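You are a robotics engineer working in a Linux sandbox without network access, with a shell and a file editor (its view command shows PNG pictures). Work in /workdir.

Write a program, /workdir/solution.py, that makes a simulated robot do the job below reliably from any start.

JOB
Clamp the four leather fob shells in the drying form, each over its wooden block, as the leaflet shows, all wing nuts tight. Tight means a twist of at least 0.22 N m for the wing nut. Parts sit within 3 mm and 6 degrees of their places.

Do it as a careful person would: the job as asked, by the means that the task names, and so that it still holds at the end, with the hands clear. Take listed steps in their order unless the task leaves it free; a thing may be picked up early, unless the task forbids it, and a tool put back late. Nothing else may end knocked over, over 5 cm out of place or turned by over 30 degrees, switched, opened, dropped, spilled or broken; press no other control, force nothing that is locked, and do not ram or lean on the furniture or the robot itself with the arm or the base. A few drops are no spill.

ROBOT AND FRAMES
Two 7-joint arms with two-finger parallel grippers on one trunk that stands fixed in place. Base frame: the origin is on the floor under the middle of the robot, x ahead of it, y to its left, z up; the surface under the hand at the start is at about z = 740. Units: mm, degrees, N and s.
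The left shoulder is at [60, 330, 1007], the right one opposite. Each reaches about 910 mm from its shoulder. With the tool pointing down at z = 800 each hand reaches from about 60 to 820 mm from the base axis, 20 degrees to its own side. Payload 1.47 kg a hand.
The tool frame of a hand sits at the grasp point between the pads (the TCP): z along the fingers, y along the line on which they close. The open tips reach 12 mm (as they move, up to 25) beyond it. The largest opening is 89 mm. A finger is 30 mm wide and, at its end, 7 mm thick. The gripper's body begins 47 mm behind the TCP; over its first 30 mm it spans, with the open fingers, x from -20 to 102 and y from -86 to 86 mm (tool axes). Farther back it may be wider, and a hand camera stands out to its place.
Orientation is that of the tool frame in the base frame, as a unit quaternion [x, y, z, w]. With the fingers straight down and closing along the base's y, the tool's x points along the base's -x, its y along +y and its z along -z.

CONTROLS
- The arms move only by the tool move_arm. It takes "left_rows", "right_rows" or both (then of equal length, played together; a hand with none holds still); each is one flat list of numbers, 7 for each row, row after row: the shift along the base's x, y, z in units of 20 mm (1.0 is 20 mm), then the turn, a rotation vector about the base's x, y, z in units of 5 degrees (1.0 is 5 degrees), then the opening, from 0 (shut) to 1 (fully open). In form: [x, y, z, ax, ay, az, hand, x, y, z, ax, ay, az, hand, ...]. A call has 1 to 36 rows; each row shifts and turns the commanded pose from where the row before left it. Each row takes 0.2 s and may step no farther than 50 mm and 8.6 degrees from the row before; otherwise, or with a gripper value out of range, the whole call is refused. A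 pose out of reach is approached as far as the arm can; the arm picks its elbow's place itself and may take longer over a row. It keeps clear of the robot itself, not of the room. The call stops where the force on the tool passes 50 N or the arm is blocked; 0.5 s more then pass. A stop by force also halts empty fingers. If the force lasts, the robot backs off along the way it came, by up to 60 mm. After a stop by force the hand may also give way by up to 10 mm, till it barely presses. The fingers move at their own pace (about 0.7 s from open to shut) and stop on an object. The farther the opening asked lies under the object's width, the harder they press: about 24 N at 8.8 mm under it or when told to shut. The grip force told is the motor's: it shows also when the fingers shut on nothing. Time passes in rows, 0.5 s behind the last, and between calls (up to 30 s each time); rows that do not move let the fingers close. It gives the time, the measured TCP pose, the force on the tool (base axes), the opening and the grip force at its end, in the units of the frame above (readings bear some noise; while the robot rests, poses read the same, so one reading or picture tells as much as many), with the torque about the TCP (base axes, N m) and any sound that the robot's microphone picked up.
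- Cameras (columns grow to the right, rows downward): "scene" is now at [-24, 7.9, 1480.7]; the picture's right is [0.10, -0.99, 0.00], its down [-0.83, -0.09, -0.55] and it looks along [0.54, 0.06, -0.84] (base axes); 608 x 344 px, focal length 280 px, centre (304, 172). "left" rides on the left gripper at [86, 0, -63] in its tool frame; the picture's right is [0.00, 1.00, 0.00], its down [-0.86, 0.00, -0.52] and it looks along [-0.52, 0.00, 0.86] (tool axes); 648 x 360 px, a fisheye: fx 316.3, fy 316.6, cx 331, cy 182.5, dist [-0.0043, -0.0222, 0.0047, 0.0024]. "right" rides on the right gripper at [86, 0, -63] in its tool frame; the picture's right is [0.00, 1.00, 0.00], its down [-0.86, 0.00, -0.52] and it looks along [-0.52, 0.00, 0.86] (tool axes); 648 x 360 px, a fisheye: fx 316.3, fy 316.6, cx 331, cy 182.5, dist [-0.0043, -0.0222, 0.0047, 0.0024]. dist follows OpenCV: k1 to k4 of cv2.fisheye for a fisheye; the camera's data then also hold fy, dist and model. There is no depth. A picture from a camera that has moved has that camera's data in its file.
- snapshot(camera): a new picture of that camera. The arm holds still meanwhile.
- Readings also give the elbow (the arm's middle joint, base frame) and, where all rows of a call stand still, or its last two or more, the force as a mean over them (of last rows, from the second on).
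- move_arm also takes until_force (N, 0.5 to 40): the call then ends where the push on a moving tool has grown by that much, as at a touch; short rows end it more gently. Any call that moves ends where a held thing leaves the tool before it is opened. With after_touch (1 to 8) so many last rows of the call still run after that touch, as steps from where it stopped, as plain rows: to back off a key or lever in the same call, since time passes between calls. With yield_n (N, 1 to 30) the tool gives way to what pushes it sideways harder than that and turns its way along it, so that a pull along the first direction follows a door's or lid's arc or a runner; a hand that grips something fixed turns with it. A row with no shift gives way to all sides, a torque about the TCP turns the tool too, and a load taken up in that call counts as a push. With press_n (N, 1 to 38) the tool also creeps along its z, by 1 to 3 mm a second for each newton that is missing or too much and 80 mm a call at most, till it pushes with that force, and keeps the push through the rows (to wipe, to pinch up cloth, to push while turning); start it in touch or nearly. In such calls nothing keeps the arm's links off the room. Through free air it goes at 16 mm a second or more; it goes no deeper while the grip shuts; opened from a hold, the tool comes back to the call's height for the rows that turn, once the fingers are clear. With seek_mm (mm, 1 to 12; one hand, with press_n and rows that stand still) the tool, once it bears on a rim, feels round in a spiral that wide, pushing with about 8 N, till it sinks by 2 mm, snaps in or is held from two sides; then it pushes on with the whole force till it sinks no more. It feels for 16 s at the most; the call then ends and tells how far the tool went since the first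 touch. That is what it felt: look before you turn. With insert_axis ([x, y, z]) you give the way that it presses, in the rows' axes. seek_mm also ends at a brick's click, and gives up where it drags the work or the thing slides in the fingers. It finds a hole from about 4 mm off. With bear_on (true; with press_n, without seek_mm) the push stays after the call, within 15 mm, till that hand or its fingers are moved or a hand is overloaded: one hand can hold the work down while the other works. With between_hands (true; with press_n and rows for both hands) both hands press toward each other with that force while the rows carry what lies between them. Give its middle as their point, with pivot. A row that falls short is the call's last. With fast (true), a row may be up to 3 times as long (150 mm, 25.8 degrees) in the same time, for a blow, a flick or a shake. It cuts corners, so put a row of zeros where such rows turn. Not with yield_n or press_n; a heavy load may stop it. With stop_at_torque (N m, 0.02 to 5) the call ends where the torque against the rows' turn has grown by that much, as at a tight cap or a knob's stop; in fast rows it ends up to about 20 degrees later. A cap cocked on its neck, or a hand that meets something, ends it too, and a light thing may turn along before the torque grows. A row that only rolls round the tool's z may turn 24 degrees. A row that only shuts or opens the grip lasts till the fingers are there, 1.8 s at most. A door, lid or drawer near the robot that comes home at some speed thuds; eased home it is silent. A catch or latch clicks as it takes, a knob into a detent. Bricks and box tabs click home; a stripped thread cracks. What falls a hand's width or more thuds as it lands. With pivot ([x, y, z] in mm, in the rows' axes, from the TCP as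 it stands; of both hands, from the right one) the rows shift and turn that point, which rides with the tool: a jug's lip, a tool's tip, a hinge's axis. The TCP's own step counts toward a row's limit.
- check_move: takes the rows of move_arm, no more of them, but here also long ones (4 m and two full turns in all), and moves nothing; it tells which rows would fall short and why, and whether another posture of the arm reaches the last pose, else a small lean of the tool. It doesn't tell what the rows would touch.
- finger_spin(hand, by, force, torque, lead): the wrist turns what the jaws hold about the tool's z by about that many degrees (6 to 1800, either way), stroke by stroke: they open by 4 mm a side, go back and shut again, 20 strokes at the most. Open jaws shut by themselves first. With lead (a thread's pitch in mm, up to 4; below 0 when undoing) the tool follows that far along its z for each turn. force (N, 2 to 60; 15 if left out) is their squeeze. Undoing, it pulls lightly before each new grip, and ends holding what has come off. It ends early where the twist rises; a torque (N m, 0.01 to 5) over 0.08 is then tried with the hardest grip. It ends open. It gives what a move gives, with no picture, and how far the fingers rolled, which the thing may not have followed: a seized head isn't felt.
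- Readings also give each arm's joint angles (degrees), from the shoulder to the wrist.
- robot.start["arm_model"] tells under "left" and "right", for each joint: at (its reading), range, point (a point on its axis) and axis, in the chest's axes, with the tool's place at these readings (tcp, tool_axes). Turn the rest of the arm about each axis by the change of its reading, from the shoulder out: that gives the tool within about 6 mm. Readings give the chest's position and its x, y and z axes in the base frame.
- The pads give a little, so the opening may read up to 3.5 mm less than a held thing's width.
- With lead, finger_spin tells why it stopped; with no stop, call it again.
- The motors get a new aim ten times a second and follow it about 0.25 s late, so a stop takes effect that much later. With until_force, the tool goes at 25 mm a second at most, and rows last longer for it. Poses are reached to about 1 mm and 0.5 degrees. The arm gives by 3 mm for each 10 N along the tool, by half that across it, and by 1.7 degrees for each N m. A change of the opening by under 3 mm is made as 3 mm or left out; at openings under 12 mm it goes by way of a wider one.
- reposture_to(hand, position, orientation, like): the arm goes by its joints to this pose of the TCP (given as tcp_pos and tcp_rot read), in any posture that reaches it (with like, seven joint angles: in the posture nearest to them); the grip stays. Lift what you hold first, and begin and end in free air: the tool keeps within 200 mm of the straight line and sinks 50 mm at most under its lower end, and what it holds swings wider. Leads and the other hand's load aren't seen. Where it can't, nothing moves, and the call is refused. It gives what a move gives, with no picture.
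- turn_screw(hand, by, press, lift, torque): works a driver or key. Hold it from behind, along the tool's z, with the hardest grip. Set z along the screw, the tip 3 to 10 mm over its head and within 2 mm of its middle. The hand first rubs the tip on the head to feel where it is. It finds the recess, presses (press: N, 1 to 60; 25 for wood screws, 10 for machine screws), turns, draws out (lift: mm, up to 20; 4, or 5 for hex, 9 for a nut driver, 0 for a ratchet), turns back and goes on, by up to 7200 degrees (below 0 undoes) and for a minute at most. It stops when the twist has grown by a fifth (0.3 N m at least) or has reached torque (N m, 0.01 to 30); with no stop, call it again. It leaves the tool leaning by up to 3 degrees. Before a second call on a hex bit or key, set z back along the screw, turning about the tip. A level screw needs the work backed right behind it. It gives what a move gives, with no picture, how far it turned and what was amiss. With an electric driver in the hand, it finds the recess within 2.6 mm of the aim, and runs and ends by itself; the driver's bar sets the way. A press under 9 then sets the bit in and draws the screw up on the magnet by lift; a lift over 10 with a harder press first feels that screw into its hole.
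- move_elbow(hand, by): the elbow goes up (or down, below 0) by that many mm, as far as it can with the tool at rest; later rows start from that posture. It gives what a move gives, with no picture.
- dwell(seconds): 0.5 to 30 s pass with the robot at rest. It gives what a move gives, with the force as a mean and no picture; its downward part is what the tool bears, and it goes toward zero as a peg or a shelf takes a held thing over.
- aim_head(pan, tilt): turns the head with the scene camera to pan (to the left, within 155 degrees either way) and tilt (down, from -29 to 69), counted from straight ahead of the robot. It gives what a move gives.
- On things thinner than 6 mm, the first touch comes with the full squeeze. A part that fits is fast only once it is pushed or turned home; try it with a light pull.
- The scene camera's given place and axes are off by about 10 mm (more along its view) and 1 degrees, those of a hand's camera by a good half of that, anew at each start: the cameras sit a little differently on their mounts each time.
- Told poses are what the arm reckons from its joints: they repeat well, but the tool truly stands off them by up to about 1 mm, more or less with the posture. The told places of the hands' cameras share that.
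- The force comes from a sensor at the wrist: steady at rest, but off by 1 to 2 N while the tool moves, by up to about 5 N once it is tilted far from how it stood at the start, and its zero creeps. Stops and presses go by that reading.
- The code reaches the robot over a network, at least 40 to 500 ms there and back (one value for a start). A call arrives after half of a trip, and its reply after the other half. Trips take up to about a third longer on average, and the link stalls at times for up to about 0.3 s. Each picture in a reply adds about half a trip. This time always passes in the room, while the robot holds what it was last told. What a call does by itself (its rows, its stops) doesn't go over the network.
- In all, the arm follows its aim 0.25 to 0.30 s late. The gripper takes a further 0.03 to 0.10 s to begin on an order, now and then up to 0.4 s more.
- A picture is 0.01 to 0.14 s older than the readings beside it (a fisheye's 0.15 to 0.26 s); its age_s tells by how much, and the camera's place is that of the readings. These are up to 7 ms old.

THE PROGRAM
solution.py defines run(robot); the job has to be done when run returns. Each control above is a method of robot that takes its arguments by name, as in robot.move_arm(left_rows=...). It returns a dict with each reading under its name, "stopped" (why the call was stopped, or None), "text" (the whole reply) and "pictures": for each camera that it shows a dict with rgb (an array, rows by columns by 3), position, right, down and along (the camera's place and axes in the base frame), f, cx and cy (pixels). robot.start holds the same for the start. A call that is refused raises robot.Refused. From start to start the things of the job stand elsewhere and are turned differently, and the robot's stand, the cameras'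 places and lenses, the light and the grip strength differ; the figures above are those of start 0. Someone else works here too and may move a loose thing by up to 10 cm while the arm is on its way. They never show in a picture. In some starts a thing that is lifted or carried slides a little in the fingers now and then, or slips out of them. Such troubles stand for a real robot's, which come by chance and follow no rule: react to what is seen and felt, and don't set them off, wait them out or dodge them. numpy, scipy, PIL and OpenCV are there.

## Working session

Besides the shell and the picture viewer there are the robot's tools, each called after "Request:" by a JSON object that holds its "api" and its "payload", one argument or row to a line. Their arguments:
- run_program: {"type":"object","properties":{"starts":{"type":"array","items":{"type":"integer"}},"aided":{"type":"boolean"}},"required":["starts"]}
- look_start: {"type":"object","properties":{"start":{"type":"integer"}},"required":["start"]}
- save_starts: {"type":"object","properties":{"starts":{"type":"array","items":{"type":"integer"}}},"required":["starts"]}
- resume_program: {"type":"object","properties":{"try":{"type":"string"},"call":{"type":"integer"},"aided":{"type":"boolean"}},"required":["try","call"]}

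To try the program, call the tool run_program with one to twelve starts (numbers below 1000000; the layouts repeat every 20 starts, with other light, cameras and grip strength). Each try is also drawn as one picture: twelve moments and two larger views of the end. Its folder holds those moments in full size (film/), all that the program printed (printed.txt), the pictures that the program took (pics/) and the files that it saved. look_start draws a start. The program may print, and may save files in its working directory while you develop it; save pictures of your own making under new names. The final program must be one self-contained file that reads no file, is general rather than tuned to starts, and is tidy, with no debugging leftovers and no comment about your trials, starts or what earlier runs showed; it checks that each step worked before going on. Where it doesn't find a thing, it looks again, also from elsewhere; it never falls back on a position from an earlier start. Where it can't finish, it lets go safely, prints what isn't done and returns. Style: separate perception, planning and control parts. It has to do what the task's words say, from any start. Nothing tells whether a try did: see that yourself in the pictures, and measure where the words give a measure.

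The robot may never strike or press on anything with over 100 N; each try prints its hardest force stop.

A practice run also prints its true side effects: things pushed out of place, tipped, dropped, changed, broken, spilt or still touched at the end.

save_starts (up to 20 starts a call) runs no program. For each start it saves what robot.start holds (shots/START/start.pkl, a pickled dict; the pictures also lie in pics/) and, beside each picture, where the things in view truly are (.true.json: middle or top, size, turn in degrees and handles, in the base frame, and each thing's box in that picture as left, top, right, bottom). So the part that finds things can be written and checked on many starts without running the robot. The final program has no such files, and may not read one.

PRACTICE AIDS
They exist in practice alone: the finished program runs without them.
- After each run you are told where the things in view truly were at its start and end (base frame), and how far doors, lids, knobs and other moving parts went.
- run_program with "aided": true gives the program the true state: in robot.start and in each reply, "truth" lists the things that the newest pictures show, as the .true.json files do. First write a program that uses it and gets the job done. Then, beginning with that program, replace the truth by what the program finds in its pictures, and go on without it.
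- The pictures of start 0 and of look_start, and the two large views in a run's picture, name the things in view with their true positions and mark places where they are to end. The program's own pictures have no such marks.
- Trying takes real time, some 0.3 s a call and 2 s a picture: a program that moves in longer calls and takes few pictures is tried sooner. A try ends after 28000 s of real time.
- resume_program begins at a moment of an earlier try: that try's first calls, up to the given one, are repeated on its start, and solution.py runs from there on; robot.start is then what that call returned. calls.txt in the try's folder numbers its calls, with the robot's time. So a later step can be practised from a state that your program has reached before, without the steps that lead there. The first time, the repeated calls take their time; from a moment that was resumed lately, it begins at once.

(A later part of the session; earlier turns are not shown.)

```bash
cd /workdir; cat src/f_job.py
```

```text
# ======================================================================================
# The job
# ======================================================================================

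FRAME_PLACE = STEPS["frame"][0]
SNUG, TIGHT = 0.12, 0.33  # N m
SLACK = 0.8  # Left under each wing nut until all four are on, since one alone would lever the frame up.
ATTEMPTS = 10


class Workplace:
    """Moves the arms about the table, and keeps what is known of it up to date."""

    def __init__(self, robot):
        self.robot, self.world, self.head = robot, World(), Optics()
        self.arms = {side: Arm(robot, side) for side in SIDES}
        self.arm = None  # The arm that is out over the table. The other one is parked.
        self.doubts = []  # Points at which a close look found no part.

    def use(self, side):
        if self.arm and self.arm.side != side:
            self.park()
        self.arm = self.arms[side]
        return self.arm

    def park(self):
        self.travel(parking(self.arm.side, Relief(self.world)), within=15)

    def travel(self, goal, within=3.0):
        arm = self.arm
        arm.follow(route(arm.side, arm.pose, goal, arm.carried, Relief(self.world)), within)

    def effort(self, side, tool):
        """The cost of getting a hand to this pose."""
        if side == self.arm.side:
            return abs(twist_of(side, tool) - twist_of(side, self.arm.pose)) / 90
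        return np.inf if self.arm.hold else 4.0

    def look_at(self, target, distance, lean, facing=None, sides=tuple(SIDES)):
        """A view of the target from the hand that gets there most easily."""
        relief, options = Relief(self.world), []
        for side in sides:
            wanted = facing_of(self.arms[side].pose) if facing is None else facing
            cost, tool = viewpoint(side, relief, target, distance, wanted, lean) or (np.inf, None)
            options.append((cost + self.effort(side, tool) if tool is not None else cost, side, tool))
        if not cheapest(options):
            raise Setback("no hand can look there")
        _, side, tool = cheapest(options)
        arm = self.use(side)
        arm.opening = arm.opening if arm.hold else FULL_GAP
        self.travel(tool, within=15)
        return arm.look()

    def set_up(self):
        world = self.world
        corners = table_corners(View(self.robot.start["pictures"]["scene"], self.head), world.grid, world.table)
        if corners is not None:
            world.fence_in(corners)
        for arm in self.arms.values():
            arm.reposture(parking(arm.side, Relief(world)))
        self.overlook()
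        for side in ("right", "left"):
            self.use(side)
            retry(self.calibrate, 3)
            retry(self.locate_form, 3)
            for aside in (150, 300, 450):
                self.survey(carry(world.base, (-SIDES[side] * aside, -60, 0)), SMALL_PARTS, any_side=False)

    def overlook(self):
        """Find the table, the frame, the base and the leaflet with the head's camera."""
        world = self.world
        for pan, tilt_down in ((0, 52), (15, 45), (-15, 45), (0, 62), (0, 38)):
            self.robot.aim_head(pan=pan, tilt=tilt_down)
            view = View(self.robot.snapshot(camera="scene")["pictures"]["scene"], self.head)
            middle = (500, 0, world.table)
            frame = find_large(FRAME, view, middle, 450)
            base = frame and find_large(BASE, view, middle, 450, [(FRAME, frame.pose)])
            leaflet = base and find_large(LEAFLET, view, base.pose[:3, 3] + (250, 0, -BASE_THICKNESS), 350,
                                          [(FRAME, frame.pose), (BASE, base.pose)], (-40, 41), (25, 25, 3, 0.1, 1, 6))
            if leaflet:
                world.loose = [frame]
                world.leaflet = level_pose(*leaflet.pose[:2, 3], world.table, azimuth(leaflet.pose[:3, 0]))
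                world.base = BASE.twin_nearest(base.pose, level_pose(0, 0, 0, -90))
                world.walls[:] = 0
                world.fence_in(table_corners(view, world.grid, world.table))
                world.map_ground(view)
                return
        raise Impasse("the drying form, its frame and the leaflet were not all found")

    def calibrate(self):
        """Learn how the hand's camera sits from four views of the frame, and the frame's height from a touch."""
        arm, world = self.arm, self.world
        arm.optics.correction = np.eye(4)
        frame = next(part for part in world.loose if part.shape is FRAME)
        views, seen = [], []
        for twist, lean, along in ((-100, 10, 0), (-30, -5, 70), (40, 25, -70), (110, 5, 0)):
            target = carry(frame.pose, (along, 0, FRAME_THICKNESS))
            views.append(self.look_at(target, 215, lean, bearing(arm.side, target) + twist, [arm.side]))
            found = find_large(FRAME, views[-1], (*frame.pose[:2, 3], world.table), 130, spread=(20, 20, 5, 1, 1, 6))
            if found is None:
                raise Setback("the frame was not seen")
            seen.append(found.pose)
            frame.pose = level_pose(*found.pose[:2, 3], world.table, azimuth(found.pose[:3, 0]))
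        frame.pose = calibrate(views, seen, frame.pose, 3.0).pose
        world.table = self.touch(frame.pose) - FRAME_THICKNESS
        result = calibrate(views, [frame.pose] * 4, shifted(frame.pose, Z * (world.table - frame.pose[2, 3])), 0.02)
        if result.quality < 0.6:
            raise Setback("the views of the frame do not agree")
        frame.pose = result.pose

    def touch(self, frame):
        """The height of the frame's top, felt with shut fingers at its nearer end."""
        arm = self.arm
        spot = min(carry(frame, [(x, 0, FRAME_THICKNESS) for x in (-101, 101)]),
                   key=lambda point: abs(norm((point - SHOULDER[arm.side])[:2]) - 450))
        tool = hand_pose(spot + Z * fingertip(0), bearing(arm.side, spot) + 60)
        arm.opening = 0
        self.travel(shifted(tool, 14 * Z))
        if not arm.feel(shifted(tool, -8 * Z), 4):
            raise Setback("the frame was not felt")
        arm.bear_down(4)
        height = arm.pose[2, 3] - fingertip(0)
        arm.rise(20)
        return height

    def held_covers(self):
        hold = self.arm.hold
        return [(hold.shape, self.arm.pose @ hold.grip)] if hold else []

    def track_form(self, view, span=0):
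        """Bring the form's pose up to date from a view. Tells whether it was seen."""
        world = self.world
        framed = FRAME_PLACE in world.fitted
        shape, local = (FRAME, world.fitted[FRAME_PLACE]) if framed else (BASE, np.eye(4))
        covers = self.held_covers() + [(s, T) for s, T in world.fitted_things() if not framed or s in (WASHER, NUT)]
        guess = shifted(world.base, Z * (world.table + BASE_THICKNESS - world.base[2, 3])) @ local
        seen = fit(shape, guess, [view], (3, 3, 0.3, 0.01, 0.01, 1.5), covers=covers)
        if seen.quality < 0.7 and span:
            foot = (*guess[:2, 3], shape.bottom(guess))
            found = find_large(shape, view, foot, span, self.held_covers(), spread=(20, 20, 0.3, 0.01, 0.01, 6))
            seen = found and fit(shape, shape.twin_nearest(found.pose, guess), [view], (3, 3, 0.3, 0.01, 0.01, 1.5),
                                 covers=self.held_covers())
        if seen and seen.quality >= 0.5:
            world.base = seen.pose @ inverse(local)
            return True
        return False

    def locate_form(self):
        """Look down on the whole form and at the leaflet behind it."""
        world = self.world
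        for distance in (260, 340):
            view = self.look_at(world.base[:3, 3], distance, 15, sides=[self.arm.side])
            if self.track_form(view, span=140):
                world.leaflet = refit_leaflet(world.leaflet, view, self.held_covers() + [(BASE, world.base)])
                if not self.arm.hold:
                    world.map_ground(view)
                return view
        raise Setback("the form was not seen")

    def survey(self, target, shapes, any_side=True, distance=320):
        """Look for loose parts round the target, on the table and on the form."""
        world = self.world
        try:
            view = self.look_at((*target[:2], world.table), distance, 18, facing=np.copysign(90, target[1] - world.base[1, 3]))
        except Setback:
            return
        large = [(shape, T) for shape, T in world.things() if shape in (BASE, FRAME, LEAFLET)]
        world.note(spot(shapes, view, (*target[:2], world.table + BOARD_HEIGHT / 2), 0.75 * distance, large, any_side))
        if any_side and norm(target[:2] - world.base[:2, 3]) < 200:
            middle = (*world.base[:2, 3], world.level_under(world.base[:3, 3]))
            world.note(spot(shapes, view, middle, 140, [(FITTINGS, world.base), (LEAFLET, world.leaflet)], on_table=False))
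        world.map_ground(view)

    def find(self, shape, wanted, near):
        """Look over the table, from `near` outward, until that many loose parts of the shape are known."""
        world = self.world
        targets = [carry(world.base, (x, y, 0)) for x in range(-500, 501, 200) for y in (-200, 0, 200)]
        for target in sorted(targets + [world.base[:3, 3]], key=lambda point: norm((point - near)[:2])):
            if sum(part.shape is shape and part.merit > 0.57 for part in world.loose) >= wanted:
                break
            self.survey(target, [shape])
        parts = [part for part in world.loose if part.shape is shape]
        if not parts:
            raise Impasse(f"no {shape.name} was found")
        return min(parts, key=lambda part: apart(part.pose, world.base) + 1000 * max(0.65 - part.merit, 0)
                   + 200 * self.doubts_about(part))

    def doubts_about(self, part):
        return sum(norm((point - part.centre)[:2]) < 20 for point in self.doubts)


def retry(step, attempts):
    for left in reversed(range(attempts)):
        try:
            return step()
        except Setback:
            if not left:
                raise


class Job(Workplace):
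    """The steps of the leaflet, each one checked."""

    def __init__(self, robot):
        super().__init__(robot)
        self.failed_grasps = []
        self.tight = set()

    def do(self):
        self.set_up()
        retry(self.draw_base_near, 3)
        for places in STEPS.values():
            for _ in range(3):
                for place in places:
                    self.install(place)
                if retry(functools.partial(self.review, places), 3):
                    break
            else:
                raise Impasse(f"a {place.shape.name} does not stay in its place")
        self.tighten()

    def draw_base_near(self):
        """Where a stud is out of reach, take the base by two pins and slide it toward the robot."""
        world, distance = self.world, plan_pull(self.world)
        if distance < 10:
            return
        pins = [carry(SEATS[k][1], (x, 0, 0)) for k, x in ((0, -PIN_OFFSET["oval"]), (3, PIN_OFFSET["square"]))]
        span = norm(pins[0] - pins[1]) + 2 * PIN_RADIUS
        self.locate_form()
        tool = world.base @ hand_pose(np.mean(pins, axis=0) + Z * (3 + fingertip(span)), 90)
        arm = self.use(min(SIDES, key=lambda side: Relief(world).cost(side, tool) + self.effort(side, tool)))
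        arm.opening = span + 9
        try:
            self.travel(shifted(tool, 14 * Z))
            arm.feel(tool, 5)
            arm.grip(span)
            arm.feel(shifted(arm.pose, -X * distance), 35)
        finally:
            world.base = shifted(world.base, (arm.pose - tool)[:3, 3] * (1, 1, 0))
            self.let_go()
        self.locate_form()

    def install(self, place):
        """Get a part into the place, trying anew after each setback."""
        world, near = self.world, self.world.base[:3, 3]
        for _ in range(ATTEMPTS):
            try:
                if place not in world.fitted:
                    wanted = sum(p.shape is place.shape and p not in world.fitted for step in STEPS.values() for p in step)
                    self.fetch(self.find(place.shape, wanted, near), place)
                if place in world.fitted:
                    if place.shape is NUT and world.fitted[place][2, 3] > WASHER_TOP + 3 * SLACK:
                        self.screw(place, SNUG, WASHER_TOP + SLACK)
                    return
            except Setback as setback:
                print(f"Trying again, as {setback}.")
                near = self.arm.pose[:3, 3]
                self.recover(place)
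        raise Impasse(f"a {place.shape.name} could not be fitted")

    def fetch(self, part, place):
        """Take the part and fit it, or set it down so that it can be taken better."""
        part = self.examine(part, place)
        if part is None or part.shape is not place.shape:
            return
        home = self.home_of(part, place)
        if home is not None:
            self.world.forget(part)
            self.world.fitted[place] = home
            return
        grasp = self.choose_grasp(part, place)
        self.take(part, grasp)
        if grasp.detours:
            self.put_down(place)
        else:
            self.insert(place)

    def choose_grasp(self, part, place):
        def bias(side, tool):
            return self.effort(side, tool) + 25 * sum(rows_between(tool, T) <= 1 for T in self.failed_grasps)

        grasp = plan_grasp(part, place, Relief(self.world, without=part), bias)
        if grasp is None:
            self.world.forget(part)
            raise Setback(f"a {part.shape.name} is out of reach")
        return grasp

    def examine(self, part, place):
        """See the part from two close viewpoints. Gives what is truly there, or None."""
        world, grasp = self.world, self.choose_grasp(part, place)
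        arm, relief = self.use(grasp.side), Relief(world)
        facing = facing_of(grasp.tool) + 70 * self.doubts_about(part)
        hover = viewpoint(arm.side, relief, part.centre, 140 + 0.8 * part.shape.radius, facing)
        world.forget(part)
        if hover is None:
            return None
        world.loose.append(part)
        arm.opening, views = FULL_GAP, []
        for tool in (side_step(arm.side, relief, hover[1]), hover[1]):
            self.travel(tool, within=15)
            views.append(arm.look())
        seen = identify(part, views)
        world.loose = [other for other in world.loose if not overlap(other, seen or part) and other is not part]
        if seen is None:
            self.doubts.append(part.centre)
            self.survey(part.centre, [part.shape], distance=260)
            return None
        world.note([seen])
        for view in views:
            world.map_ground(view)
        return seen if seen in world.loose else None

    def take(self, part, grasp):
        arm, tool, hold = self.use(grasp.side), grasp.tool, grasp.hold
        height = fingertip(hold.width) - carry(hold.grip, part.shape.points)[:, 2].min()
        self.failed_grasps.append(tool)
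        arm.opening = grasp.opening
        self.travel(tool @ pose((0, 0, -height - 6)))
        if arm.feel(tool, 5):
            if norm(difference(tool, arm.pose)[:3]) > 8:
                raise Setback("something is under the fingers")
            arm.rise(0.5 + max(fingertip(hold.width) - fingertip(arm.gap), 0))
        shortfall = carry(inverse(arm.pose), tool[:3, 3]) * (1, 0, 1)
        arm.grip(hold.width)
        self.failed_grasps.pop()
        self.world.forget(part)
        arm.hold = Hold(part.shape, shifted(hold.grip, shortfall), arm.gap)
        arm.rise(25)

    def check_hold(self):
        """See how the part now sits between the fingers."""
        arm = self.arm
        view = arm.look()
        seen = fit_held(arm.hold.shape, arm.hold.grip, view)
        if seen.quality < 0.4:
            raise Setback(f"the {seen.shape.name} does not sit well in the fingers")
        arm.hold.grip = seen.pose
        return view

    def put_down(self, place):
        """Set the held part on free mat."""
        arm, world = self.arm, self.world
        shape = arm.hold.shape
        goal = plan_put_down(arm.side, arm.pose, arm.hold, place, Relief(world))
        if goal is None:
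            raise Impasse(f"there is no room to put the {shape.name} down")
        self.travel(shifted(goal, 14 * Z))
        arm.feel(shifted(goal, -3 * Z), 3)
        landing = settled(shape, arm.pose @ arm.hold.grip, world.table)
        self.let_go()
        world.note([Sighting(shape, landing, 1.0, 1.0, 1.0)])

    def let_go(self):
        arm = self.arm
        arm.open(min(max(arm.gap + 11, arm.opening), FULL_GAP))
        arm.rise(45)

    def insert(self, place):
        arm, world = self.arm, self.world
        for tries_left in (2, 1, 0):
            local, home = self.line_up(place)
            grip = arm.hold.grip
            if self.lower(place, home):
                break
            arm.rise(place.entry + 10)
            if not tries_left or angle_between(grip[:3, 2], arm.hold.grip[:3, 2]) > 12:
                raise Setback(f"the {place.shape.name} does not go into its place")
        self.let_go()
        world.fitted[place] = local
        view = arm.look()
        self.track_form(view)
        self.confirm(place, view)

    def line_up(self, place):
        """Bring the held part just over its place. Gives that place in the base's frame and in the robot's."""
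        arm, world = self.arm, self.world
        for _ in range(5):
            placing = plan_placing(arm.side, arm.hold, place, Relief(world), self.effort)
            if placing is None:
                raise Setback(f"the {place.shape.name} cannot be fitted as it is held")
            local = placing[1]
            offset = stand_off(place, arm.hold.tool_for(world.base @ local))
            self.travel(arm.hold.tool_for(shifted(world.base @ local, offset)))
            view = self.check_hold()
            if not self.track_form(view):
                self.locate_form()
                continue
            home = world.base @ local
            if place.on_stud:
                home = shifted(home, find_stud(home, world.base[2, 3], view, self.held_covers()))
            miss = difference(shifted(home, offset), arm.pose @ arm.hold.grip)
            if norm(miss[:3]) < 6 and norm(miss[3:]) < 6:
                self.travel(arm.hold.tool_for(shifted(home, Z * (place.entry + 5))), within=0.7)
                return local, home
        raise Setback(f"the {place.shape.name} could not be lined up")

    def lower(self, place, home):
        """Let the held part down along its guide, feeling for the way in. Tells whether it went in."""
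        arm, grip = self.arm, self.arm.hold.grip

        def height():
            return max((arm.pose @ held)[2, 3] for held in (grip, arm.hold.grip)) - home[2, 3]

        arm.feel(arm.hold.tool_for(shifted(home, -2 * Z)), 2.5)
        if height() > 1.5:
            arm.bear_down(4 if place.shape is WASHER else 6)
        if height() > place.entry - 2:
            arm.bear_down(6, seek_mm=3)
        self.check_hold()
        falls_home_from = place.entry - WASHER_THICKNESS if place.shape is WASHER else min(place.entry / 2, 6) + 0.3
        return height() < falls_home_from and apart(arm.pose @ arm.hold.grip, home) < 8

    def home_of(self, seen, place):
        """The pose in the base's frame that the part has if it sits in the place, or None."""
        local = inverse(self.world.base) @ seen.pose
        lowest = WASHER_TOP if place.shape is NUT else place.pose[2, 3]
        home = place.shape.twin_nearest(place.pose, local)
        turned = 0 if place.on_stud else angle_between(local[:3, 0], home[:3, 0])
        fits = apart(local, home) < 2.5 and lowest - 2.5 < local[2, 3] < home[2, 3] + 2.5 and max(turned, tilt(local)) < 5.5
        return None if not fits else local if place.shape is NUT else home

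    def confirm(self, place, view):
        """Check a fitted part in a view. One that is amiss counts as loose again."""
        world = self.world
        seen = fit(place.shape, world.base @ world.fitted.pop(place), [view], (1.5, 1.5, 1, 1.5, 1.5, 5))
        home = self.home_of(seen, place) if seen.merit > 0.45 else None
        if home is None:
            seen.quality = seen.detail = 1.0
            world.note([seen])
        else:
            world.fitted[place] = home
        return home is not None

    def review(self, places):
        """Look over the finished step. Tells whether all its parts are in place."""
        view = self.locate_form()
        return all([self.confirm(place, view) for place in places])

    def recover(self, place):
        """Empty the hand, and see where the part has got to."""
        arm = self.arm
        with contextlib.suppress(Setback):
            if arm.hold:
                arm.rise(25)
                self.put_down(place)
                return
        where = arm.pose[:3, 3]
        with contextlib.suppress(Setback):
            self.let_go()
        self.survey(where, [place.shape], distance=260)

    def tighten(self):
        """Tighten the wing nuts crosswise, round after round, until none of them gives any more."""
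        for torque in (SNUG, TIGHT, TIGHT, TIGHT, TIGHT):
            turns = [retry(functools.partial(self.tighten_nut, place, torque), 4) for place in STEPS["wing nuts"]]
            if torque == TIGHT and max(turns) < 30 and self.tight_rounds():
                return

    def tight_rounds(self):
        self.rounds = getattr(self, "rounds", 0) + 1
        return self.rounds > 1

    def tighten_nut(self, place, torque):
        self.tight.discard(place)
        self.install(place)
        turned = self.screw(place, torque)
        if torque == TIGHT:
            self.tight.add(place)
        return turned

    def screw(self, place, torque, down_to=None):
        """Turn a wing nut by half turns, until it resists with that torque or is down to that height.

        Gives the angle by which the hand has turned it.
        """
        world = self.world
        plan = plan_strokes(place, Relief(world), self.effort)
        if plan is None:
            raise Impasse("a stud is out of reach")
        _, side, last = plan
        arm, total = self.use(side), 0.0
        arm.opening = WING_SPAN + 14
        self.travel(shifted(self.nut_grasp(place, last), 14 * Z))
        try:
            if arm.feel(self.nut_grasp(place, last), 5):
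                raise Setback("something is under the fingers")
            resisted = False
            for stroke in range(20 if down_to else 8):
                if stroke % 3 == 0 or resisted:
                    self.sight_nut(place)
                height = world.fitted[place][2, 3]
                to_go = (height - down_to) / THREAD_PITCH * 360 if down_to else 360
                if to_go < 40 or (resisted and height < WASHER_TOP + 2.5):
                    return total
                turned, resisted = self.stroke(place, last, to_go, torque, 22.5 if down_to else 5)
                total += turned
            raise Setback("a wing nut does not run down its thread")
        finally:
            self.let_go()

    def stroke(self, place, last, most, torque, pace):
        """Take the nut by its wings' tips and turn it on. Gives the angle, and whether the torque stopped it."""
        arm, tool = self.arm, self.nut_grasp(place, last)
        arm.roll(twist_of(arm.side, tool) - twist_of(arm.side, arm.pose))
        arm.follow([tool])
        arm.grip(WING_SPAN)
        start = facing_of(arm.pose)
        angle = min((start - last - 10) % 360 + 10, most)
        resisted = arm.roll(-angle, pace, THREAD_PITCH * angle / 360, stop_at_torque=torque)
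        turned = (start - facing_of(arm.pose) + 10) % 360 - 10
        self.world.fitted[place] = self.world.fitted[place] @ level_pose(0, 0, -THREAD_PITCH * turned / 360, -turned)
        arm.open(WING_SPAN + 14)
        return turned, resisted

    def nut_grasp(self, place, last):
        """The hand on the wings' tips, with up to half a turn to go till it faces `last`."""
        nut = self.world.base @ self.world.fitted[place]
        facing = last + 15 + (azimuth(nut[:3, 1]) - last - 15) % 180
        return turning_pose(np.r_[nut[:2, 3], self.world.base[2, 3]], facing)

    def sight_nut(self, place):
        """See where the nut is between the open fingers."""
        world, view = self.world, self.arm.look()
        self.track_form(view)
        guess = world.base @ world.fitted.pop(place)
        seen = fit_thoroughly(NUT, guess, [view], (1.5, 1.5, 2, 0.3, 0.3, 10), (10, 6, 4, 2, 2))
        local = inverse(world.base) @ seen.pose
        if seen.quality < 0.5 or apart(local, place.pose) > 4:
            world.note([Sighting(NUT, guess, 1.0, 1.0, 1.0)])
            raise Setback("a wing nut is not seen on its stud")
        world.fitted[place] = level_pose(*local[:3, 3], azimuth(local[:3, 0]))

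    def withdraw(self):
        """Take the hands clear, and say what is not done."""
        try:
            if self.arm and self.arm.hold:
                self.put_down(next(p for step in STEPS.values() for p in step if p.shape is self.arm.hold.shape))
            if self.arm:
                self.park()
        except (Setback, Impasse) as trouble:
            print(f"The hands may not be clear, as {trouble}.")
        for name, places in STEPS.items():
            missing = sum(place not in self.world.fitted for place in places)
            if missing:
                print(f"Not done: {missing} of {len(places)} {name} not fitted.")
        if len(self.tight) < len(STUDS):
            print(f"Not done: {len(STUDS) - len(self.tight)} of {len(STUDS)} wing nuts not tightened.")


def run(robot):
    job = Job(robot)
    try:
        job.do()
        print("The shells are clamped and all wing nuts are tight.")
    except (Setback, Impasse) as trouble:
        print(f"Stopping, as {trouble}.")
    finally:
        job.withdraw()
```

```bash
cd /workdir; cat src/c_perception.py
```

```text
# ======================================================================================
# Perception: shapes are found by colour, then laid onto the edges in the pictures
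# ======================================================================================

CAMERA_MOUNT = pose((86.1, 0, -63), turn(Y, -31.15) @ turn(Z, 90))

# Spreads of a guessed pose: x, y, z in mm, turns about them in degrees.
LOOSE = (10, 10, 5, 8, 8, 15)
LEVEL = (20, 20, 1, 0.01, 0.01, 6)


def blur(image, sigma):
    return cv2.GaussianBlur(image, (0, 0), sigma)


def sample(image, pixels):
    pixels = pixels.astype(np.float32)
    return cv2.remap(image, pixels[..., 0], pixels[..., 1], cv2.INTER_LINEAR, borderMode=cv2.BORDER_REPLICATE)


def fill_hull(image, pixels, value):
    cv2.fillConvexPoly(image, cv2.convexHull(np.round(pixels).astype(np.int32)), value)


def round_kernel(size):
    return cv2.getStructuringElement(cv2.MORPH_ELLIPSE, (size, size))


class Grid:
    """A level map whose columns run along x and whose rows run along y."""

    def __init__(self, low, high, cell):
        self.low, self.cell = np.array(low[:2], float), cell
        self.columns, self.rows = ((np.array(high[:2]) - self.low) / cell + 1).astype(int)

    def pixels(self, points):
        return (np.asarray(points)[..., :2] - self.low) / self.cell

    def places(self, pixels):
        return np.asarray(pixels) * self.cell + self.low

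    def all_places(self, z):
        places = self.places(np.dstack(np.meshgrid(np.arange(self.columns), np.arange(self.rows))))
        return np.dstack([places, np.full(places.shape[:2], z)])


class Optics:
    """What is learnt about one camera: how it sits on its mount, and how it shows the mat."""

    def __init__(self):
        self.correction = np.eye(4)
        self.mat_samples = []

    def mat_colour(self, tones):
        """The mat's colour as this camera shows it, over all its pictures that have much mat in them."""
        brightness, red, yellow = tones.reshape(-1, 3)[::7].T
        green = (yellow - red > 0.2) & (red < -0.03) & (brightness > np.log(40))
        if green.mean() > 0.12:
            self.mat_samples.append((np.median(red[green]), np.median(yellow[green])))
        return np.median(self.mat_samples, axis=0) if self.mat_samples else np.array([-0.13, 0.24])


class View:
    """One picture with its camera. The gap of the fingers is given for a hand's camera."""

    def __init__(self, picture, optics, gap=None):
        axes = np.column_stack([picture["right"], picture["down"], picture["along"]])
        self.told = pose(picture["position"], Rotation.from_matrix(axes).as_matrix())
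        self.tool = self.told @ inverse(CAMERA_MOUNT)
        self.optics, self.gap = optics, gap
        self.focal = np.array([picture["f"], picture.get("fy", picture["f"])])
        self.centre = np.array([picture["cx"], picture["cy"]])
        self.fisheye = picture["dist"] if picture.get("model") == "fisheye" else None
        self.rgb = blur(picture["rgb"].astype(np.float32), 0.7)
        self.size = np.array(self.rgb.shape[1::-1])
        logs = np.log(blur(self.rgb, 0.7) + 4)
        self.tones = np.dstack([logs[..., 1], logs[..., 0] - logs[..., 1], logs[..., 1] - logs[..., 2]])
        self.tones[..., 1:] -= optics.mat_colour(self.tones)

    @property
    def camera(self):
        return self.told @ self.optics.correction

    @property
    def eye(self):
        return self.camera[:3, 3]

    def project(self, points, camera=None):
        camera = self.camera if camera is None else camera
        seen = (np.asarray(points) - camera[:3, 3]) @ camera[:3, :3]
        if self.fisheye is None:
            return seen[..., :2] / np.maximum(seen[..., 2:], 1) * self.focal + self.centre
        radius = np.linalg.norm(seen[..., :2], axis=-1, keepdims=True) + 1e-9
        angle = np.arctan2(radius, seen[..., 2:])
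        bent = angle * np.polyval(np.r_[self.fisheye[::-1], 1], np.minimum(angle, 1.4) ** 2)
        return seen[..., :2] * bent / radius * self.focal + self.centre

    def on_level(self, pixels, z):
        """Where the lines of sight through these pixels meet the level z."""
        plane = (np.asarray(pixels, float) - self.centre) / self.focal
        bent = np.linalg.norm(plane, axis=-1, keepdims=True) + 1e-9
        angle = np.arctan(bent)
        if self.fisheye is not None:
            for _ in range(8):
                angle = bent / np.polyval(np.r_[self.fisheye[::-1], 1], angle ** 2)
        rays = np.concatenate([plane * np.sin(angle) / bent, np.cos(angle)], -1) @ self.camera[:3, :3].T
        return self.eye + rays * (z - self.eye[2]) / np.minimum(rays[..., 2:], -1e-3)

    def hidden(self, covers=()):
        """Mask of what the picture's border, the fingers and the covers (shape, pose) hide."""
        mask = np.ones(self.size[::-1], np.uint8)
        mask[1:-1, 1:-1] = 0
        bodies = [carry(T, body) for shape, T in covers for body in shape.bodies]
        if self.gap is not None:
            bodies += [carry(self.tool, body) for body in finger_bodies(round(self.gap))]
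            columns, rows = np.meshgrid(np.arange(self.size[0]), np.arange(self.size[1]))
            mask[np.hypot(columns - self.centre[0], rows - self.centre[1]) > self.focal[0]] = 1
        for body in bodies:
            fill_hull(mask, self.project(body), 1)
        return cv2.dilate(mask, round_kernel(7)).astype(np.float32)

    def from_above(self, grid, z, covers=()):
        """The tones of the level z on a grid, and where they are known."""
        pixels = self.project(grid.all_places(z))
        return sample(self.tones, pixels), sample(self.hidden(covers), pixels) < 0.5


class Overhead:
    """A view redrawn as from straight above its camera, true to scale on the level z."""

    def __init__(self, view, grid, z, covers):
        self.eye, self.grid, self.z = view.eye, grid, z
        self.tones, self.known = view.from_above(grid, z, covers)
        scaled = self.tones * np.float32((1, 3, 2))
        dx, dy = (cv2.Sobel(scaled, -1, i, 1 - i) / 8 for i in (1, 0))
        across = [np.linalg.norm(dx * np.cos(a) + dy * np.sin(a), axis=2) for a in np.arange(8) * np.pi / 8]
        edges = [np.tanh(np.maximum(across[k] - across[k - 4], 0) / 0.05).astype(np.float32) for k in range(8)]
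        self.edges = np.array([np.where(self.known, blur(cv2.dilate(edge, round_kernel(3)), 0.7), np.float32(0.25))
                               for edge in edges])

    def project(self, points):
        return self.grid.pixels(self.eye + (points - self.eye) * (self.z - self.eye[2]) / (points - self.eye)[..., 2:])

    def likeness(self, colour, radius):
        """How much of the colour there is near each cell, from 0 to 1."""
        like = np.exp(-0.5 * np.square((self.tones[..., 1:] - colour) / 0.09).sum(2)) * self.known
        size = radius / self.grid.cell
        return cv2.dilate(blur(like.astype(np.float32), size / 5), round_kernel(int(size / 3) * 2 + 1))


def edge_normals(corners):
    sides = np.roll(corners, -1, 0) - corners
    return unit(np.c_[sides[:, 1], -sides[:, 0]])


def mirrors_ceiling(sight, normals):
    """Whether polished faces, seen from the directions `sight`, show the bright ceiling rather than the table."""
    facing = (sight * normals).sum(1)
    return (facing > 0) & (2 * facing * normals[:, 2] > sight[:, 2])


def visible_marks(shape, T, view):
    """The marks that face the view, as rows of point, normal in the picture, and style."""
    points, styles = shape.marks[:, :3], shape.marks[:, 9]
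    places, outward, faces = carry(T, points), shape.marks[:, 3:6] @ T[:3, :3].T, shape.marks[:, 6:9] @ T[:3, :3].T
    sight = unit(view.eye - places)
    contrast = np.where(styles == GLINT, 1 * mirrors_ceiling(sight, faces) - mirrors_ceiling(sight, outward), 1)
    tangents = view.project(places + 0.1 * np.cross(faces, outward)) - view.project(places)
    normals = unit(np.c_[-tangents[:, 1], tangents[:, 0]]) * contrast[:, None]
    return np.c_[points, normals, styles][((sight * faces).sum(1) > 0.3) & (contrast != 0)]


def contour(shape, T, view, step=3.0):
    """The shape's edges as the view would show them: points of the shape, normals in the picture, styles."""
    hulls = []
    for body in shape.drawn:
        pixels = view.project(carry(T, body))
        order = cv2.convexHull(pixels.astype(np.float32), returnPoints=False)[:, 0]
        hulls.append((body[order], pixels[order]))
    rows, from_top = [], (view.eye - T[:3, 3]) @ T[:3, 2] > 0
    for body, (points, corners) in zip(shape.drawn, hulls):
        lengths = np.linalg.norm(np.roll(corners, -1, 0) - corners, axis=1)
        run = np.r_[0, np.cumsum(lengths)]
        along = np.arange(step / 2, run[-1], step)
        side = np.searchsorted(run, along) - 1
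        share = ((along - run[side]) / lengths[side])[:, None]
        between = points[side] + share * (np.roll(points, -1, 0) - points)[side]
        pixels = corners[side] + share * (np.roll(corners, -1, 0) - corners)[side]
        outside = np.ones(len(side), bool)
        for _, other in hulls:
            if other is not corners:
                normals = edge_normals(other)
                outside &= (pixels @ normals.T - (other * normals).sum(1)).max(1) > 1
        shown = (outside | (body is shape.dome and from_top)) & (between[:, 2] > shape.sunk_to)
        rows.append(np.c_[between, edge_normals(corners)[side], np.where(outside, OUTLINE, SHADE)][shown])
    rows.append(visible_marks(shape, T, view))
    rows = np.vstack(rows)
    return rows[:, :3], rows[:, 3:5], rows[:, 5].astype(int)


class Edges:
    """For each visible point of a shape's contour, the best edge of the picture within `reach` pixels."""

    def __init__(self, shape, T, view, hidden, reach):
        points, normals, styles = contour(shape, T, view)
        pixels = view.project(carry(T, points))
        visible = sample(hidden, pixels[:, None])[:, 0] < 0.5 if len(points) else np.zeros(0, bool)
        self.view, self.total = view, len(points)
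        self.points, self.normals, self.styles = points[visible], normals[visible], styles[visible]
        self.found, self.strength = pixels[visible], np.zeros(visible.sum())
        if visible.any():
            self._search(reach)

    def _search(self, reach):
        offsets = np.arange(-reach - 2.5, reach + 2.51, 0.5)
        colours = sample(self.view.rgb, self.found[:, None] + offsets[:, None] * self.normals[:, None])
        colours /= colours.mean(1, keepdims=True) + 12
        change = colours[:, 6:-2] - colours[:, 2:-6]
        brighter = change.mean(2)
        hue = np.hypot(change[..., 0] - change[..., 1], 0.7 * (change[..., 1] - change[..., 2]))
        groove = ((colours[:, 8:] + colours[:, :-8]) / 2 - colours[:, 4:-4]).mean(2)
        slope, contrast = (colours[:, 8:] - colours[:, :-8]).mean(2), np.hypot(brighter, 3 * hue)
        response = np.choose(self.styles[:, None], [contrast, -brighter, 2 * groove, 3 * hue - brighter, brighter, slope])
        offsets = offsets[4:-4]
        peak = (response[:, 1:-1] >= response[:, :-2]) & (response[:, 1:-1] > response[:, 2:])
        merit = np.where(peak, response[:, 1:-1], 0) * np.exp(-0.5 * (offsets[1:-1] / reach) ** 2)
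        best, index = merit.argmax(1) + 1, np.arange(len(merit))
        before, top, after = (response[index, best + k] for k in (-1, 0, 1))
        fine = np.clip((after - before) / (2 * np.maximum(2 * top - before - after, 1e-6)), -1, 1)
        self.found = self.found + (offsets[best] + 0.5 * fine)[:, None] * self.normals
        self.strength = np.where(merit.max(1) > 0, np.clip((top - 0.025) / 0.1, 0, 1), 0)

    def misses(self, T, camera=None):
        return ((self.view.project(carry(T, self.points), camera) - self.found) * self.normals).sum(1)

    def agreement(self, T):
        return np.sqrt(self.strength) * np.exp(-0.5 * (self.misses(T) / np.where(self.styles == SHADE, 2, 1)) ** 2)


def robust_step(misses, weights, offset, spread, softness):
    """Gauss-Newton step for misses(step), drawn toward -offset with the given spread."""
    step, probe = np.zeros(len(offset)), 0.02
    start = misses(step)
    slopes = np.column_stack([(misses(probe * axis) - start) / probe for axis in np.eye(len(step))])
    prior = np.diag(1 / np.square(np.asarray(spread, float)))
    for _ in range(6):
        weighted = slopes.T * weights / (1 + ((start + slopes @ step) / softness) ** 2)
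        step = -np.linalg.solve(weighted @ slopes + prior, weighted @ start + prior @ offset)
    return step


class Sighting:
    """A fitted pose, with the shares of its outer and inner contour that lie on edges of the pictures."""

    def __init__(self, shape, T, quality=0.0, detail=0.0, visible=0.0):
        self.shape, self.pose, self.quality, self.detail, self.visible = shape, T, quality, detail, visible

    @property
    def centre(self):
        return self.shape.centre(self.pose)

    @property
    def merit(self):
        return self.quality * (0.6 + 0.4 * self.detail) * min(self.visible + 0.4, 1)


def fit(shape, guess, views, spread, reaches=(6, 4, 2, 2), covers=(), axes=np.eye(3), start=None):
    """Lay the shape onto the views. The spread of the guess is given along `axes`."""
    both_axes = np.kron(np.eye(2), axes)
    hidden = [view.hidden(covers) for view in views]
    T = guess if start is None else start
    for reach in reaches:
        edges = [Edges(shape, T, view, mask, reach) for view, mask in zip(views, hidden)]
        weights = np.concatenate([e.strength * np.where(e.styles == SHADE, 0.15, 1) for e in edges])
        step = robust_step(lambda s: np.concatenate([e.misses(nudged(T, both_axes @ s)) for e in edges]),
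                           weights, both_axes.T @ difference(T, guess), spread, max(reach / 3, 0.7))
        T = nudged(T, both_axes @ step)
    agreements = [e.agreement(T) for e in edges]
    outer = [a[e.styles < HOLE] for a, e in zip(agreements, edges)]
    inner = np.concatenate([a[e.styles >= HOLE] for a, e in zip(agreements, edges)])
    return Sighting(shape, T, min((a.mean() for a in outer if len(a) >= 10), default=0.0),
                    inner.mean() if len(inner) >= 10 else 0.8, max(len(e.points) / max(e.total, 1) for e in edges))


def fit_thoroughly(shape, guess, views, spread, reaches=(6, 4, 2, 2), **options):
    """fit(), begun anew from jolts of the best pose so far, as edges that lie close are easily mistaken."""
    best = fit(shape, guess, views, spread, reaches, **options)
    jolts = np.diag([1.5, 1.5, 1.5, 7, 7, 7])
    for jolt in np.vstack([jolts, -jolts])[::-1]:
        if best.quality < 0.8:
            other = fit(shape, guess, views, spread, (3, 2, 2), start=nudged(best.pose, jolt), **options)
            best = other if other.merit > best.merit + 0.01 else best
    return best


def search(shape, sides, view, middle, span, covers=(), count=16, yaws=None):
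    """Rough poses, best first, in which the shape may rest on one of the sides within the span round the middle."""
    z, tile = middle[2] + min(shape.middle[2], 7), 64
    cell = 1.4 * (view.eye[2] - z) / view.focal[0]
    margin, tiles = int(2.2 * shape.radius / cell + 8), int(2 * span / cell / tile + 1)
    half = (tiles * tile / 2 + margin) * cell
    grid = Grid(np.subtract(middle, half), np.add(middle, half), cell)
    top = Overhead(view, grid, z, covers)
    likeness = top.likeness(shape.colour, shape.radius)
    windows = np.lib.stride_tricks.sliding_window_view(top.edges, (tile, tile), axis=(1, 2))
    yaw_step = np.clip(np.degrees(4 * cell / shape.radius), 3, 20)
    rests = [shape.resting(turn(Z, yaw) @ swing(side, -Z), middle[2]) for side in sides
             for yaw in np.arange(*(yaws or (0, 360 if any(side[:2]) else shape.period)), yaw_step)]
    best, which = np.zeros(likeness.shape, np.float32), np.zeros(likeness.shape, int)
    for corner in margin + tile * np.array(list(np.ndindex(tiles, tiles))):
        area = np.s_[corner[1]:corner[1] + tile, corner[0]:corner[0] + tile]
        if likeness[area].max() < 0.3:
            continue
        scores = []
        for rest in rests:
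            T = shifted(rest, (*grid.places(corner + tile // 2), 0))
            points, normals, _ = contour(shape, T, top, step=2.0)
            keep = slice(None, None, len(points) // 120 + 1)
            starts = np.round(top.project(carry(T, points[keep]))).astype(int) - tile // 2
            columns, rows = np.clip(starts, 0, np.array(windows.shape[2:0:-1]) - 1).T
            direction = np.round(np.arctan2(normals[keep, 1], normals[keep, 0]) / (np.pi / 8)).astype(int) % 8
            scores.append(windows[direction, rows, columns].mean(0))
        best[area], which[area] = np.max(scores, 0) * np.minimum(likeness[area] / 0.4, 1), np.argmax(scores, 0)
    found = []
    while len(found) < count and best.max() > 0.3:
        row, column = np.unravel_index(best.argmax(), best.shape)
        found.append(shifted(rests[which[row, column]], (*grid.places((column, row)), 0)))
        cv2.circle(best, (int(column), int(row)), int(0.2 * shape.radius / cell + 2), 0, -1)
    return found


def looks_right(sighting, view, covers=(), on_table=False):
    """Whether the picture has the shape's colour within its outline. A wing nut shows it only where it glints."""
    shape, mask = sighting.shape, np.zeros(view.size[::-1], np.uint8)
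    for body in shape.bodies:
        fill_hull(mask, view.project(carry(sighting.pose, body)), 1)
    shown = view.hidden(covers) < 0.5
    inside = shown & (cv2.erode(mask, round_kernel(3)) > 0)
    around = shown & (cv2.dilate(mask, round_kernel(15)) > cv2.dilate(mask, round_kernel(7)))
    coloured = np.linalg.norm(view.tones[..., 1:] - shape.colour, axis=2) < (0.3 if shape is WASHER else 0.14)
    within, without = (np.sum(coloured & area) / max(area.sum(), 1) for area in (inside, around))
    return within > 0.45 if shape is not NUT else within > 0.15 + 1.5 * without * on_table


def overlap(a, b):
    """Whether two sightings cannot both be true."""
    if (a.shape is FRAME) != (b.shape is FRAME):
        return False
    return norm((a.centre - b.centre)[:2]) < 0.55 * (a.shape.radius + b.shape.radius)


def distinct(sightings):
    """The best of each group of sightings that overlap."""
    kept = []
    for sighting in sorted(sightings, key=lambda s: -s.merit):
        if not any(overlap(sighting, other) for other in kept):
            kept.append(sighting)
    return kept


def spot(shapes, view, middle, span, covers, any_side=True, on_table=True):
    """The loose parts that a view shows within the span round the middle, which also gives their level."""
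    found = []
    for shape in shapes:
        sides = shape.usual_sides + (shape.other_sides if any_side else ())
        for T in search(shape, sides, view, middle, span, covers):
            sighting = fit(shape, T, [view], LOOSE, (4, 3, 2, 2), covers)
            if sighting.merit > 0.45 and looks_right(sighting, view, covers, on_table):
                found.append(sighting)
    return distinct(found)


def find_large(shape, view, middle, span, covers=(), yaws=None, spread=LEVEL):
    """The base, the frame or the leaflet in a view, or None."""
    guesses = search(shape, shape.usual_sides, view, middle, span, covers, yaws=yaws)
    found = [fit(shape, T, [view], spread, (8, 5, 3, 2), covers) for T in guesses]
    found = [s for s in found if s.merit > 0.4 and looks_right(s, view, covers)]
    return max(found, key=lambda s: s.merit, default=None)


def refit_leaflet(guess, view, covers):
    """The leaflet's pose from a view of its foot, or the guess if that is not seen well."""
    starts = [guess @ pose((x, y, 0)) for x in (-30, -10, 10) for y in (-15, 15)]
    found = [fit(LEAFLET, guess, [view], (20, 20, 0.01, 0.01, 0.01, 2), (14, 8, 4, 2), covers, start=T) for T in starts]
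    best = max(found, key=lambda s: s.quality)
    return best.pose if best.quality > 0.7 else guess


def find_stud(over, base_top, view, covers):
    """How far the stud stands from where it is expected, under the pose `over`."""
    guess = pose((*over[:2, 3], base_top))
    seen = fit_thoroughly(STUD, guess, [view], (0.7, 0.7, 0.1, 0.01, 0.01, 0.01), (3, 2, 2), covers=covers)
    return (seen.pose - guess)[:3, 3] * (1, 1, 0) * (seen.quality > 0.55 and seen.visible > 0.55)


def turned_over(shape, T):
    about_middle = pose(shape.middle, turn(X, 180)) @ pose(-shape.middle)
    return T @ about_middle


def identify(part, views):
    """What lies where the part was seen, from close views, or None. Other parts and ways of lying are tried too."""

    def best_of(guesses):
        found = [fit(shape, T, views, LOOSE, (10, 6, 4, 2, 2)) for shape, T in guesses]
        found = [s for s in found if norm((s.centre - part.centre)[:2]) < 20 + part.shape.radius]
        return max(found, key=lambda s: s.merit + 0.03 * (tilt(s.pose) < 35) + 0.05 * (s.shape is part.shape),
                   default=Sighting(part.shape, part.pose))

    best = best_of([(part.shape, part.pose)])
    if best.merit < 0.8:
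        foot = (*part.centre[:2], part.shape.bottom(part.pose))
        guesses = [(shape, T) for shape in ([FRAME] if part.shape is FRAME else SMALL_PARTS)
                   for T in search(shape, shape.usual_sides + shape.other_sides, views[-1], foot, 30, count=5)]
        best = best_of([(best.shape, best.pose)] + guesses)
    shape = best.shape
    if (0, 0, 1) in shape.other_sides:
        best = best_of([(shape, best.pose), (shape, turned_over(shape, best.pose))])
    best = fit_thoroughly(best.shape, best.pose, views, LOOSE, (2, 2))
    if best.merit < 0.5 or not any(looks_right(best, view) for view in views):
        return None
    if shape is WASHER and tilt(best.pose) > 90:
        best.pose = turned_over(shape, best.pose)
    return best


def fit_held(shape, grip, view):
    """The held part in the tool frame, given as `grip` before it may have slid or swung between the pads."""
    guess, axes, pads = view.tool @ grip, view.tool[:3, :3], pose((0, 0, fingertip(view.gap) - 5))
    best = fit_thoroughly(shape, guess, [view], (1, 1.5, 2, 1.5, 4, 3), axes=axes)
    if best.merit < 0.72:
        for swung, slid in itertools.product((0, -12, 12, -25, 25), (0, 4, 9)):
            seed = view.tool @ pads @ pose((0, 0, slid), turn(Y, swung)) @ inverse(pads) @ grip
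            other = fit(shape, seed, [view], (3, 1.5, 3, 1.5, 6, 3), axes=axes)
            if other.merit > best.merit + 0.05:
                best = other
    best.pose = inverse(view.tool) @ best.pose
    return best


def calibrate(views, seen, guess, height_spread):
    """Fit the camera's place on its mount, and the frame's pose, to views in which the frame was `seen`."""
    optics, T = views[0].optics, guess
    edges = [Edges(FRAME, FRAME.twin_nearest(S, T), view, view.hidden(), 3) for view, S in zip(views, seen)]
    for number, softness in enumerate((20, 6, 2, 1, 0.7, 0.7)):
        if number >= 3:
            edges = [Edges(FRAME, T, view, view.hidden(), 3) for view in views]

        def misses(step):
            correction = nudged(optics.correction, step[6:])
            return np.concatenate([e.misses(nudged(T, step[:6]), e.view.told @ correction) for e in edges])

        offset = np.r_[difference(T, guess), difference(optics.correction, np.eye(4))]
        spread = (30, 30, height_spread, 0.005, 0.005, 10, 5, 5, 5, 0.6, 0.6, 0.6)
        step = robust_step(misses, np.concatenate([e.strength for e in edges]), offset, spread, softness)
        T, optics.correction = nudged(T, step[:6]), nudged(optics.correction, step[6:])
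    return Sighting(FRAME, T, min(e.agreement(T).mean() for e in edges if len(e.points)), 1.0, 1.0)


BOARD_HEIGHT, UNKNOWN_HEIGHT = 7.0, 30.0


def ground_heights(view, grid, table, covers=()):
    """How high the ground may be over the table, told by its colour, and where the view shows it."""
    tones, known = view.from_above(grid, table, covers)
    tones = blur(tones, 1.0)
    lit = tones[..., 0] > np.log(20)
    mat = lit & (np.linalg.norm(tones[..., 1:] - MAT, axis=2) < 0.09)
    board = lit & (np.linalg.norm(tones[..., 1:] - WOOD, axis=2) < 0.16)
    heights = np.select([mat, board], [0, BOARD_HEIGHT], UNKNOWN_HEIGHT).astype(np.float32)
    thin_seams_removed = cv2.morphologyEx(heights, cv2.MORPH_OPEN, round_kernel(5))
    return np.maximum(thin_seams_removed, np.minimum(heights, BOARD_HEIGHT)), known


def table_corners(view, grid, table):
    """The corners of the rectangle round the mat."""
    heights, known = ground_heights(view, grid, table)
    mat = cv2.morphologyEx(((heights == 0) & known).astype(np.uint8), cv2.MORPH_OPEN, round_kernel(9))
    _, labels, stats, _ = cv2.connectedComponentsWithStats(mat)
    areas = stats[1:, cv2.CC_STAT_AREA]
    large = np.isin(labels, 1 + np.flatnonzero(areas > 0.05 * areas.max(initial=0)))
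    if not large.any():
        return None
    return grid.places(cv2.boxPoints(cv2.minAreaRect(cv2.findNonZero(large.astype(np.uint8)))))
```

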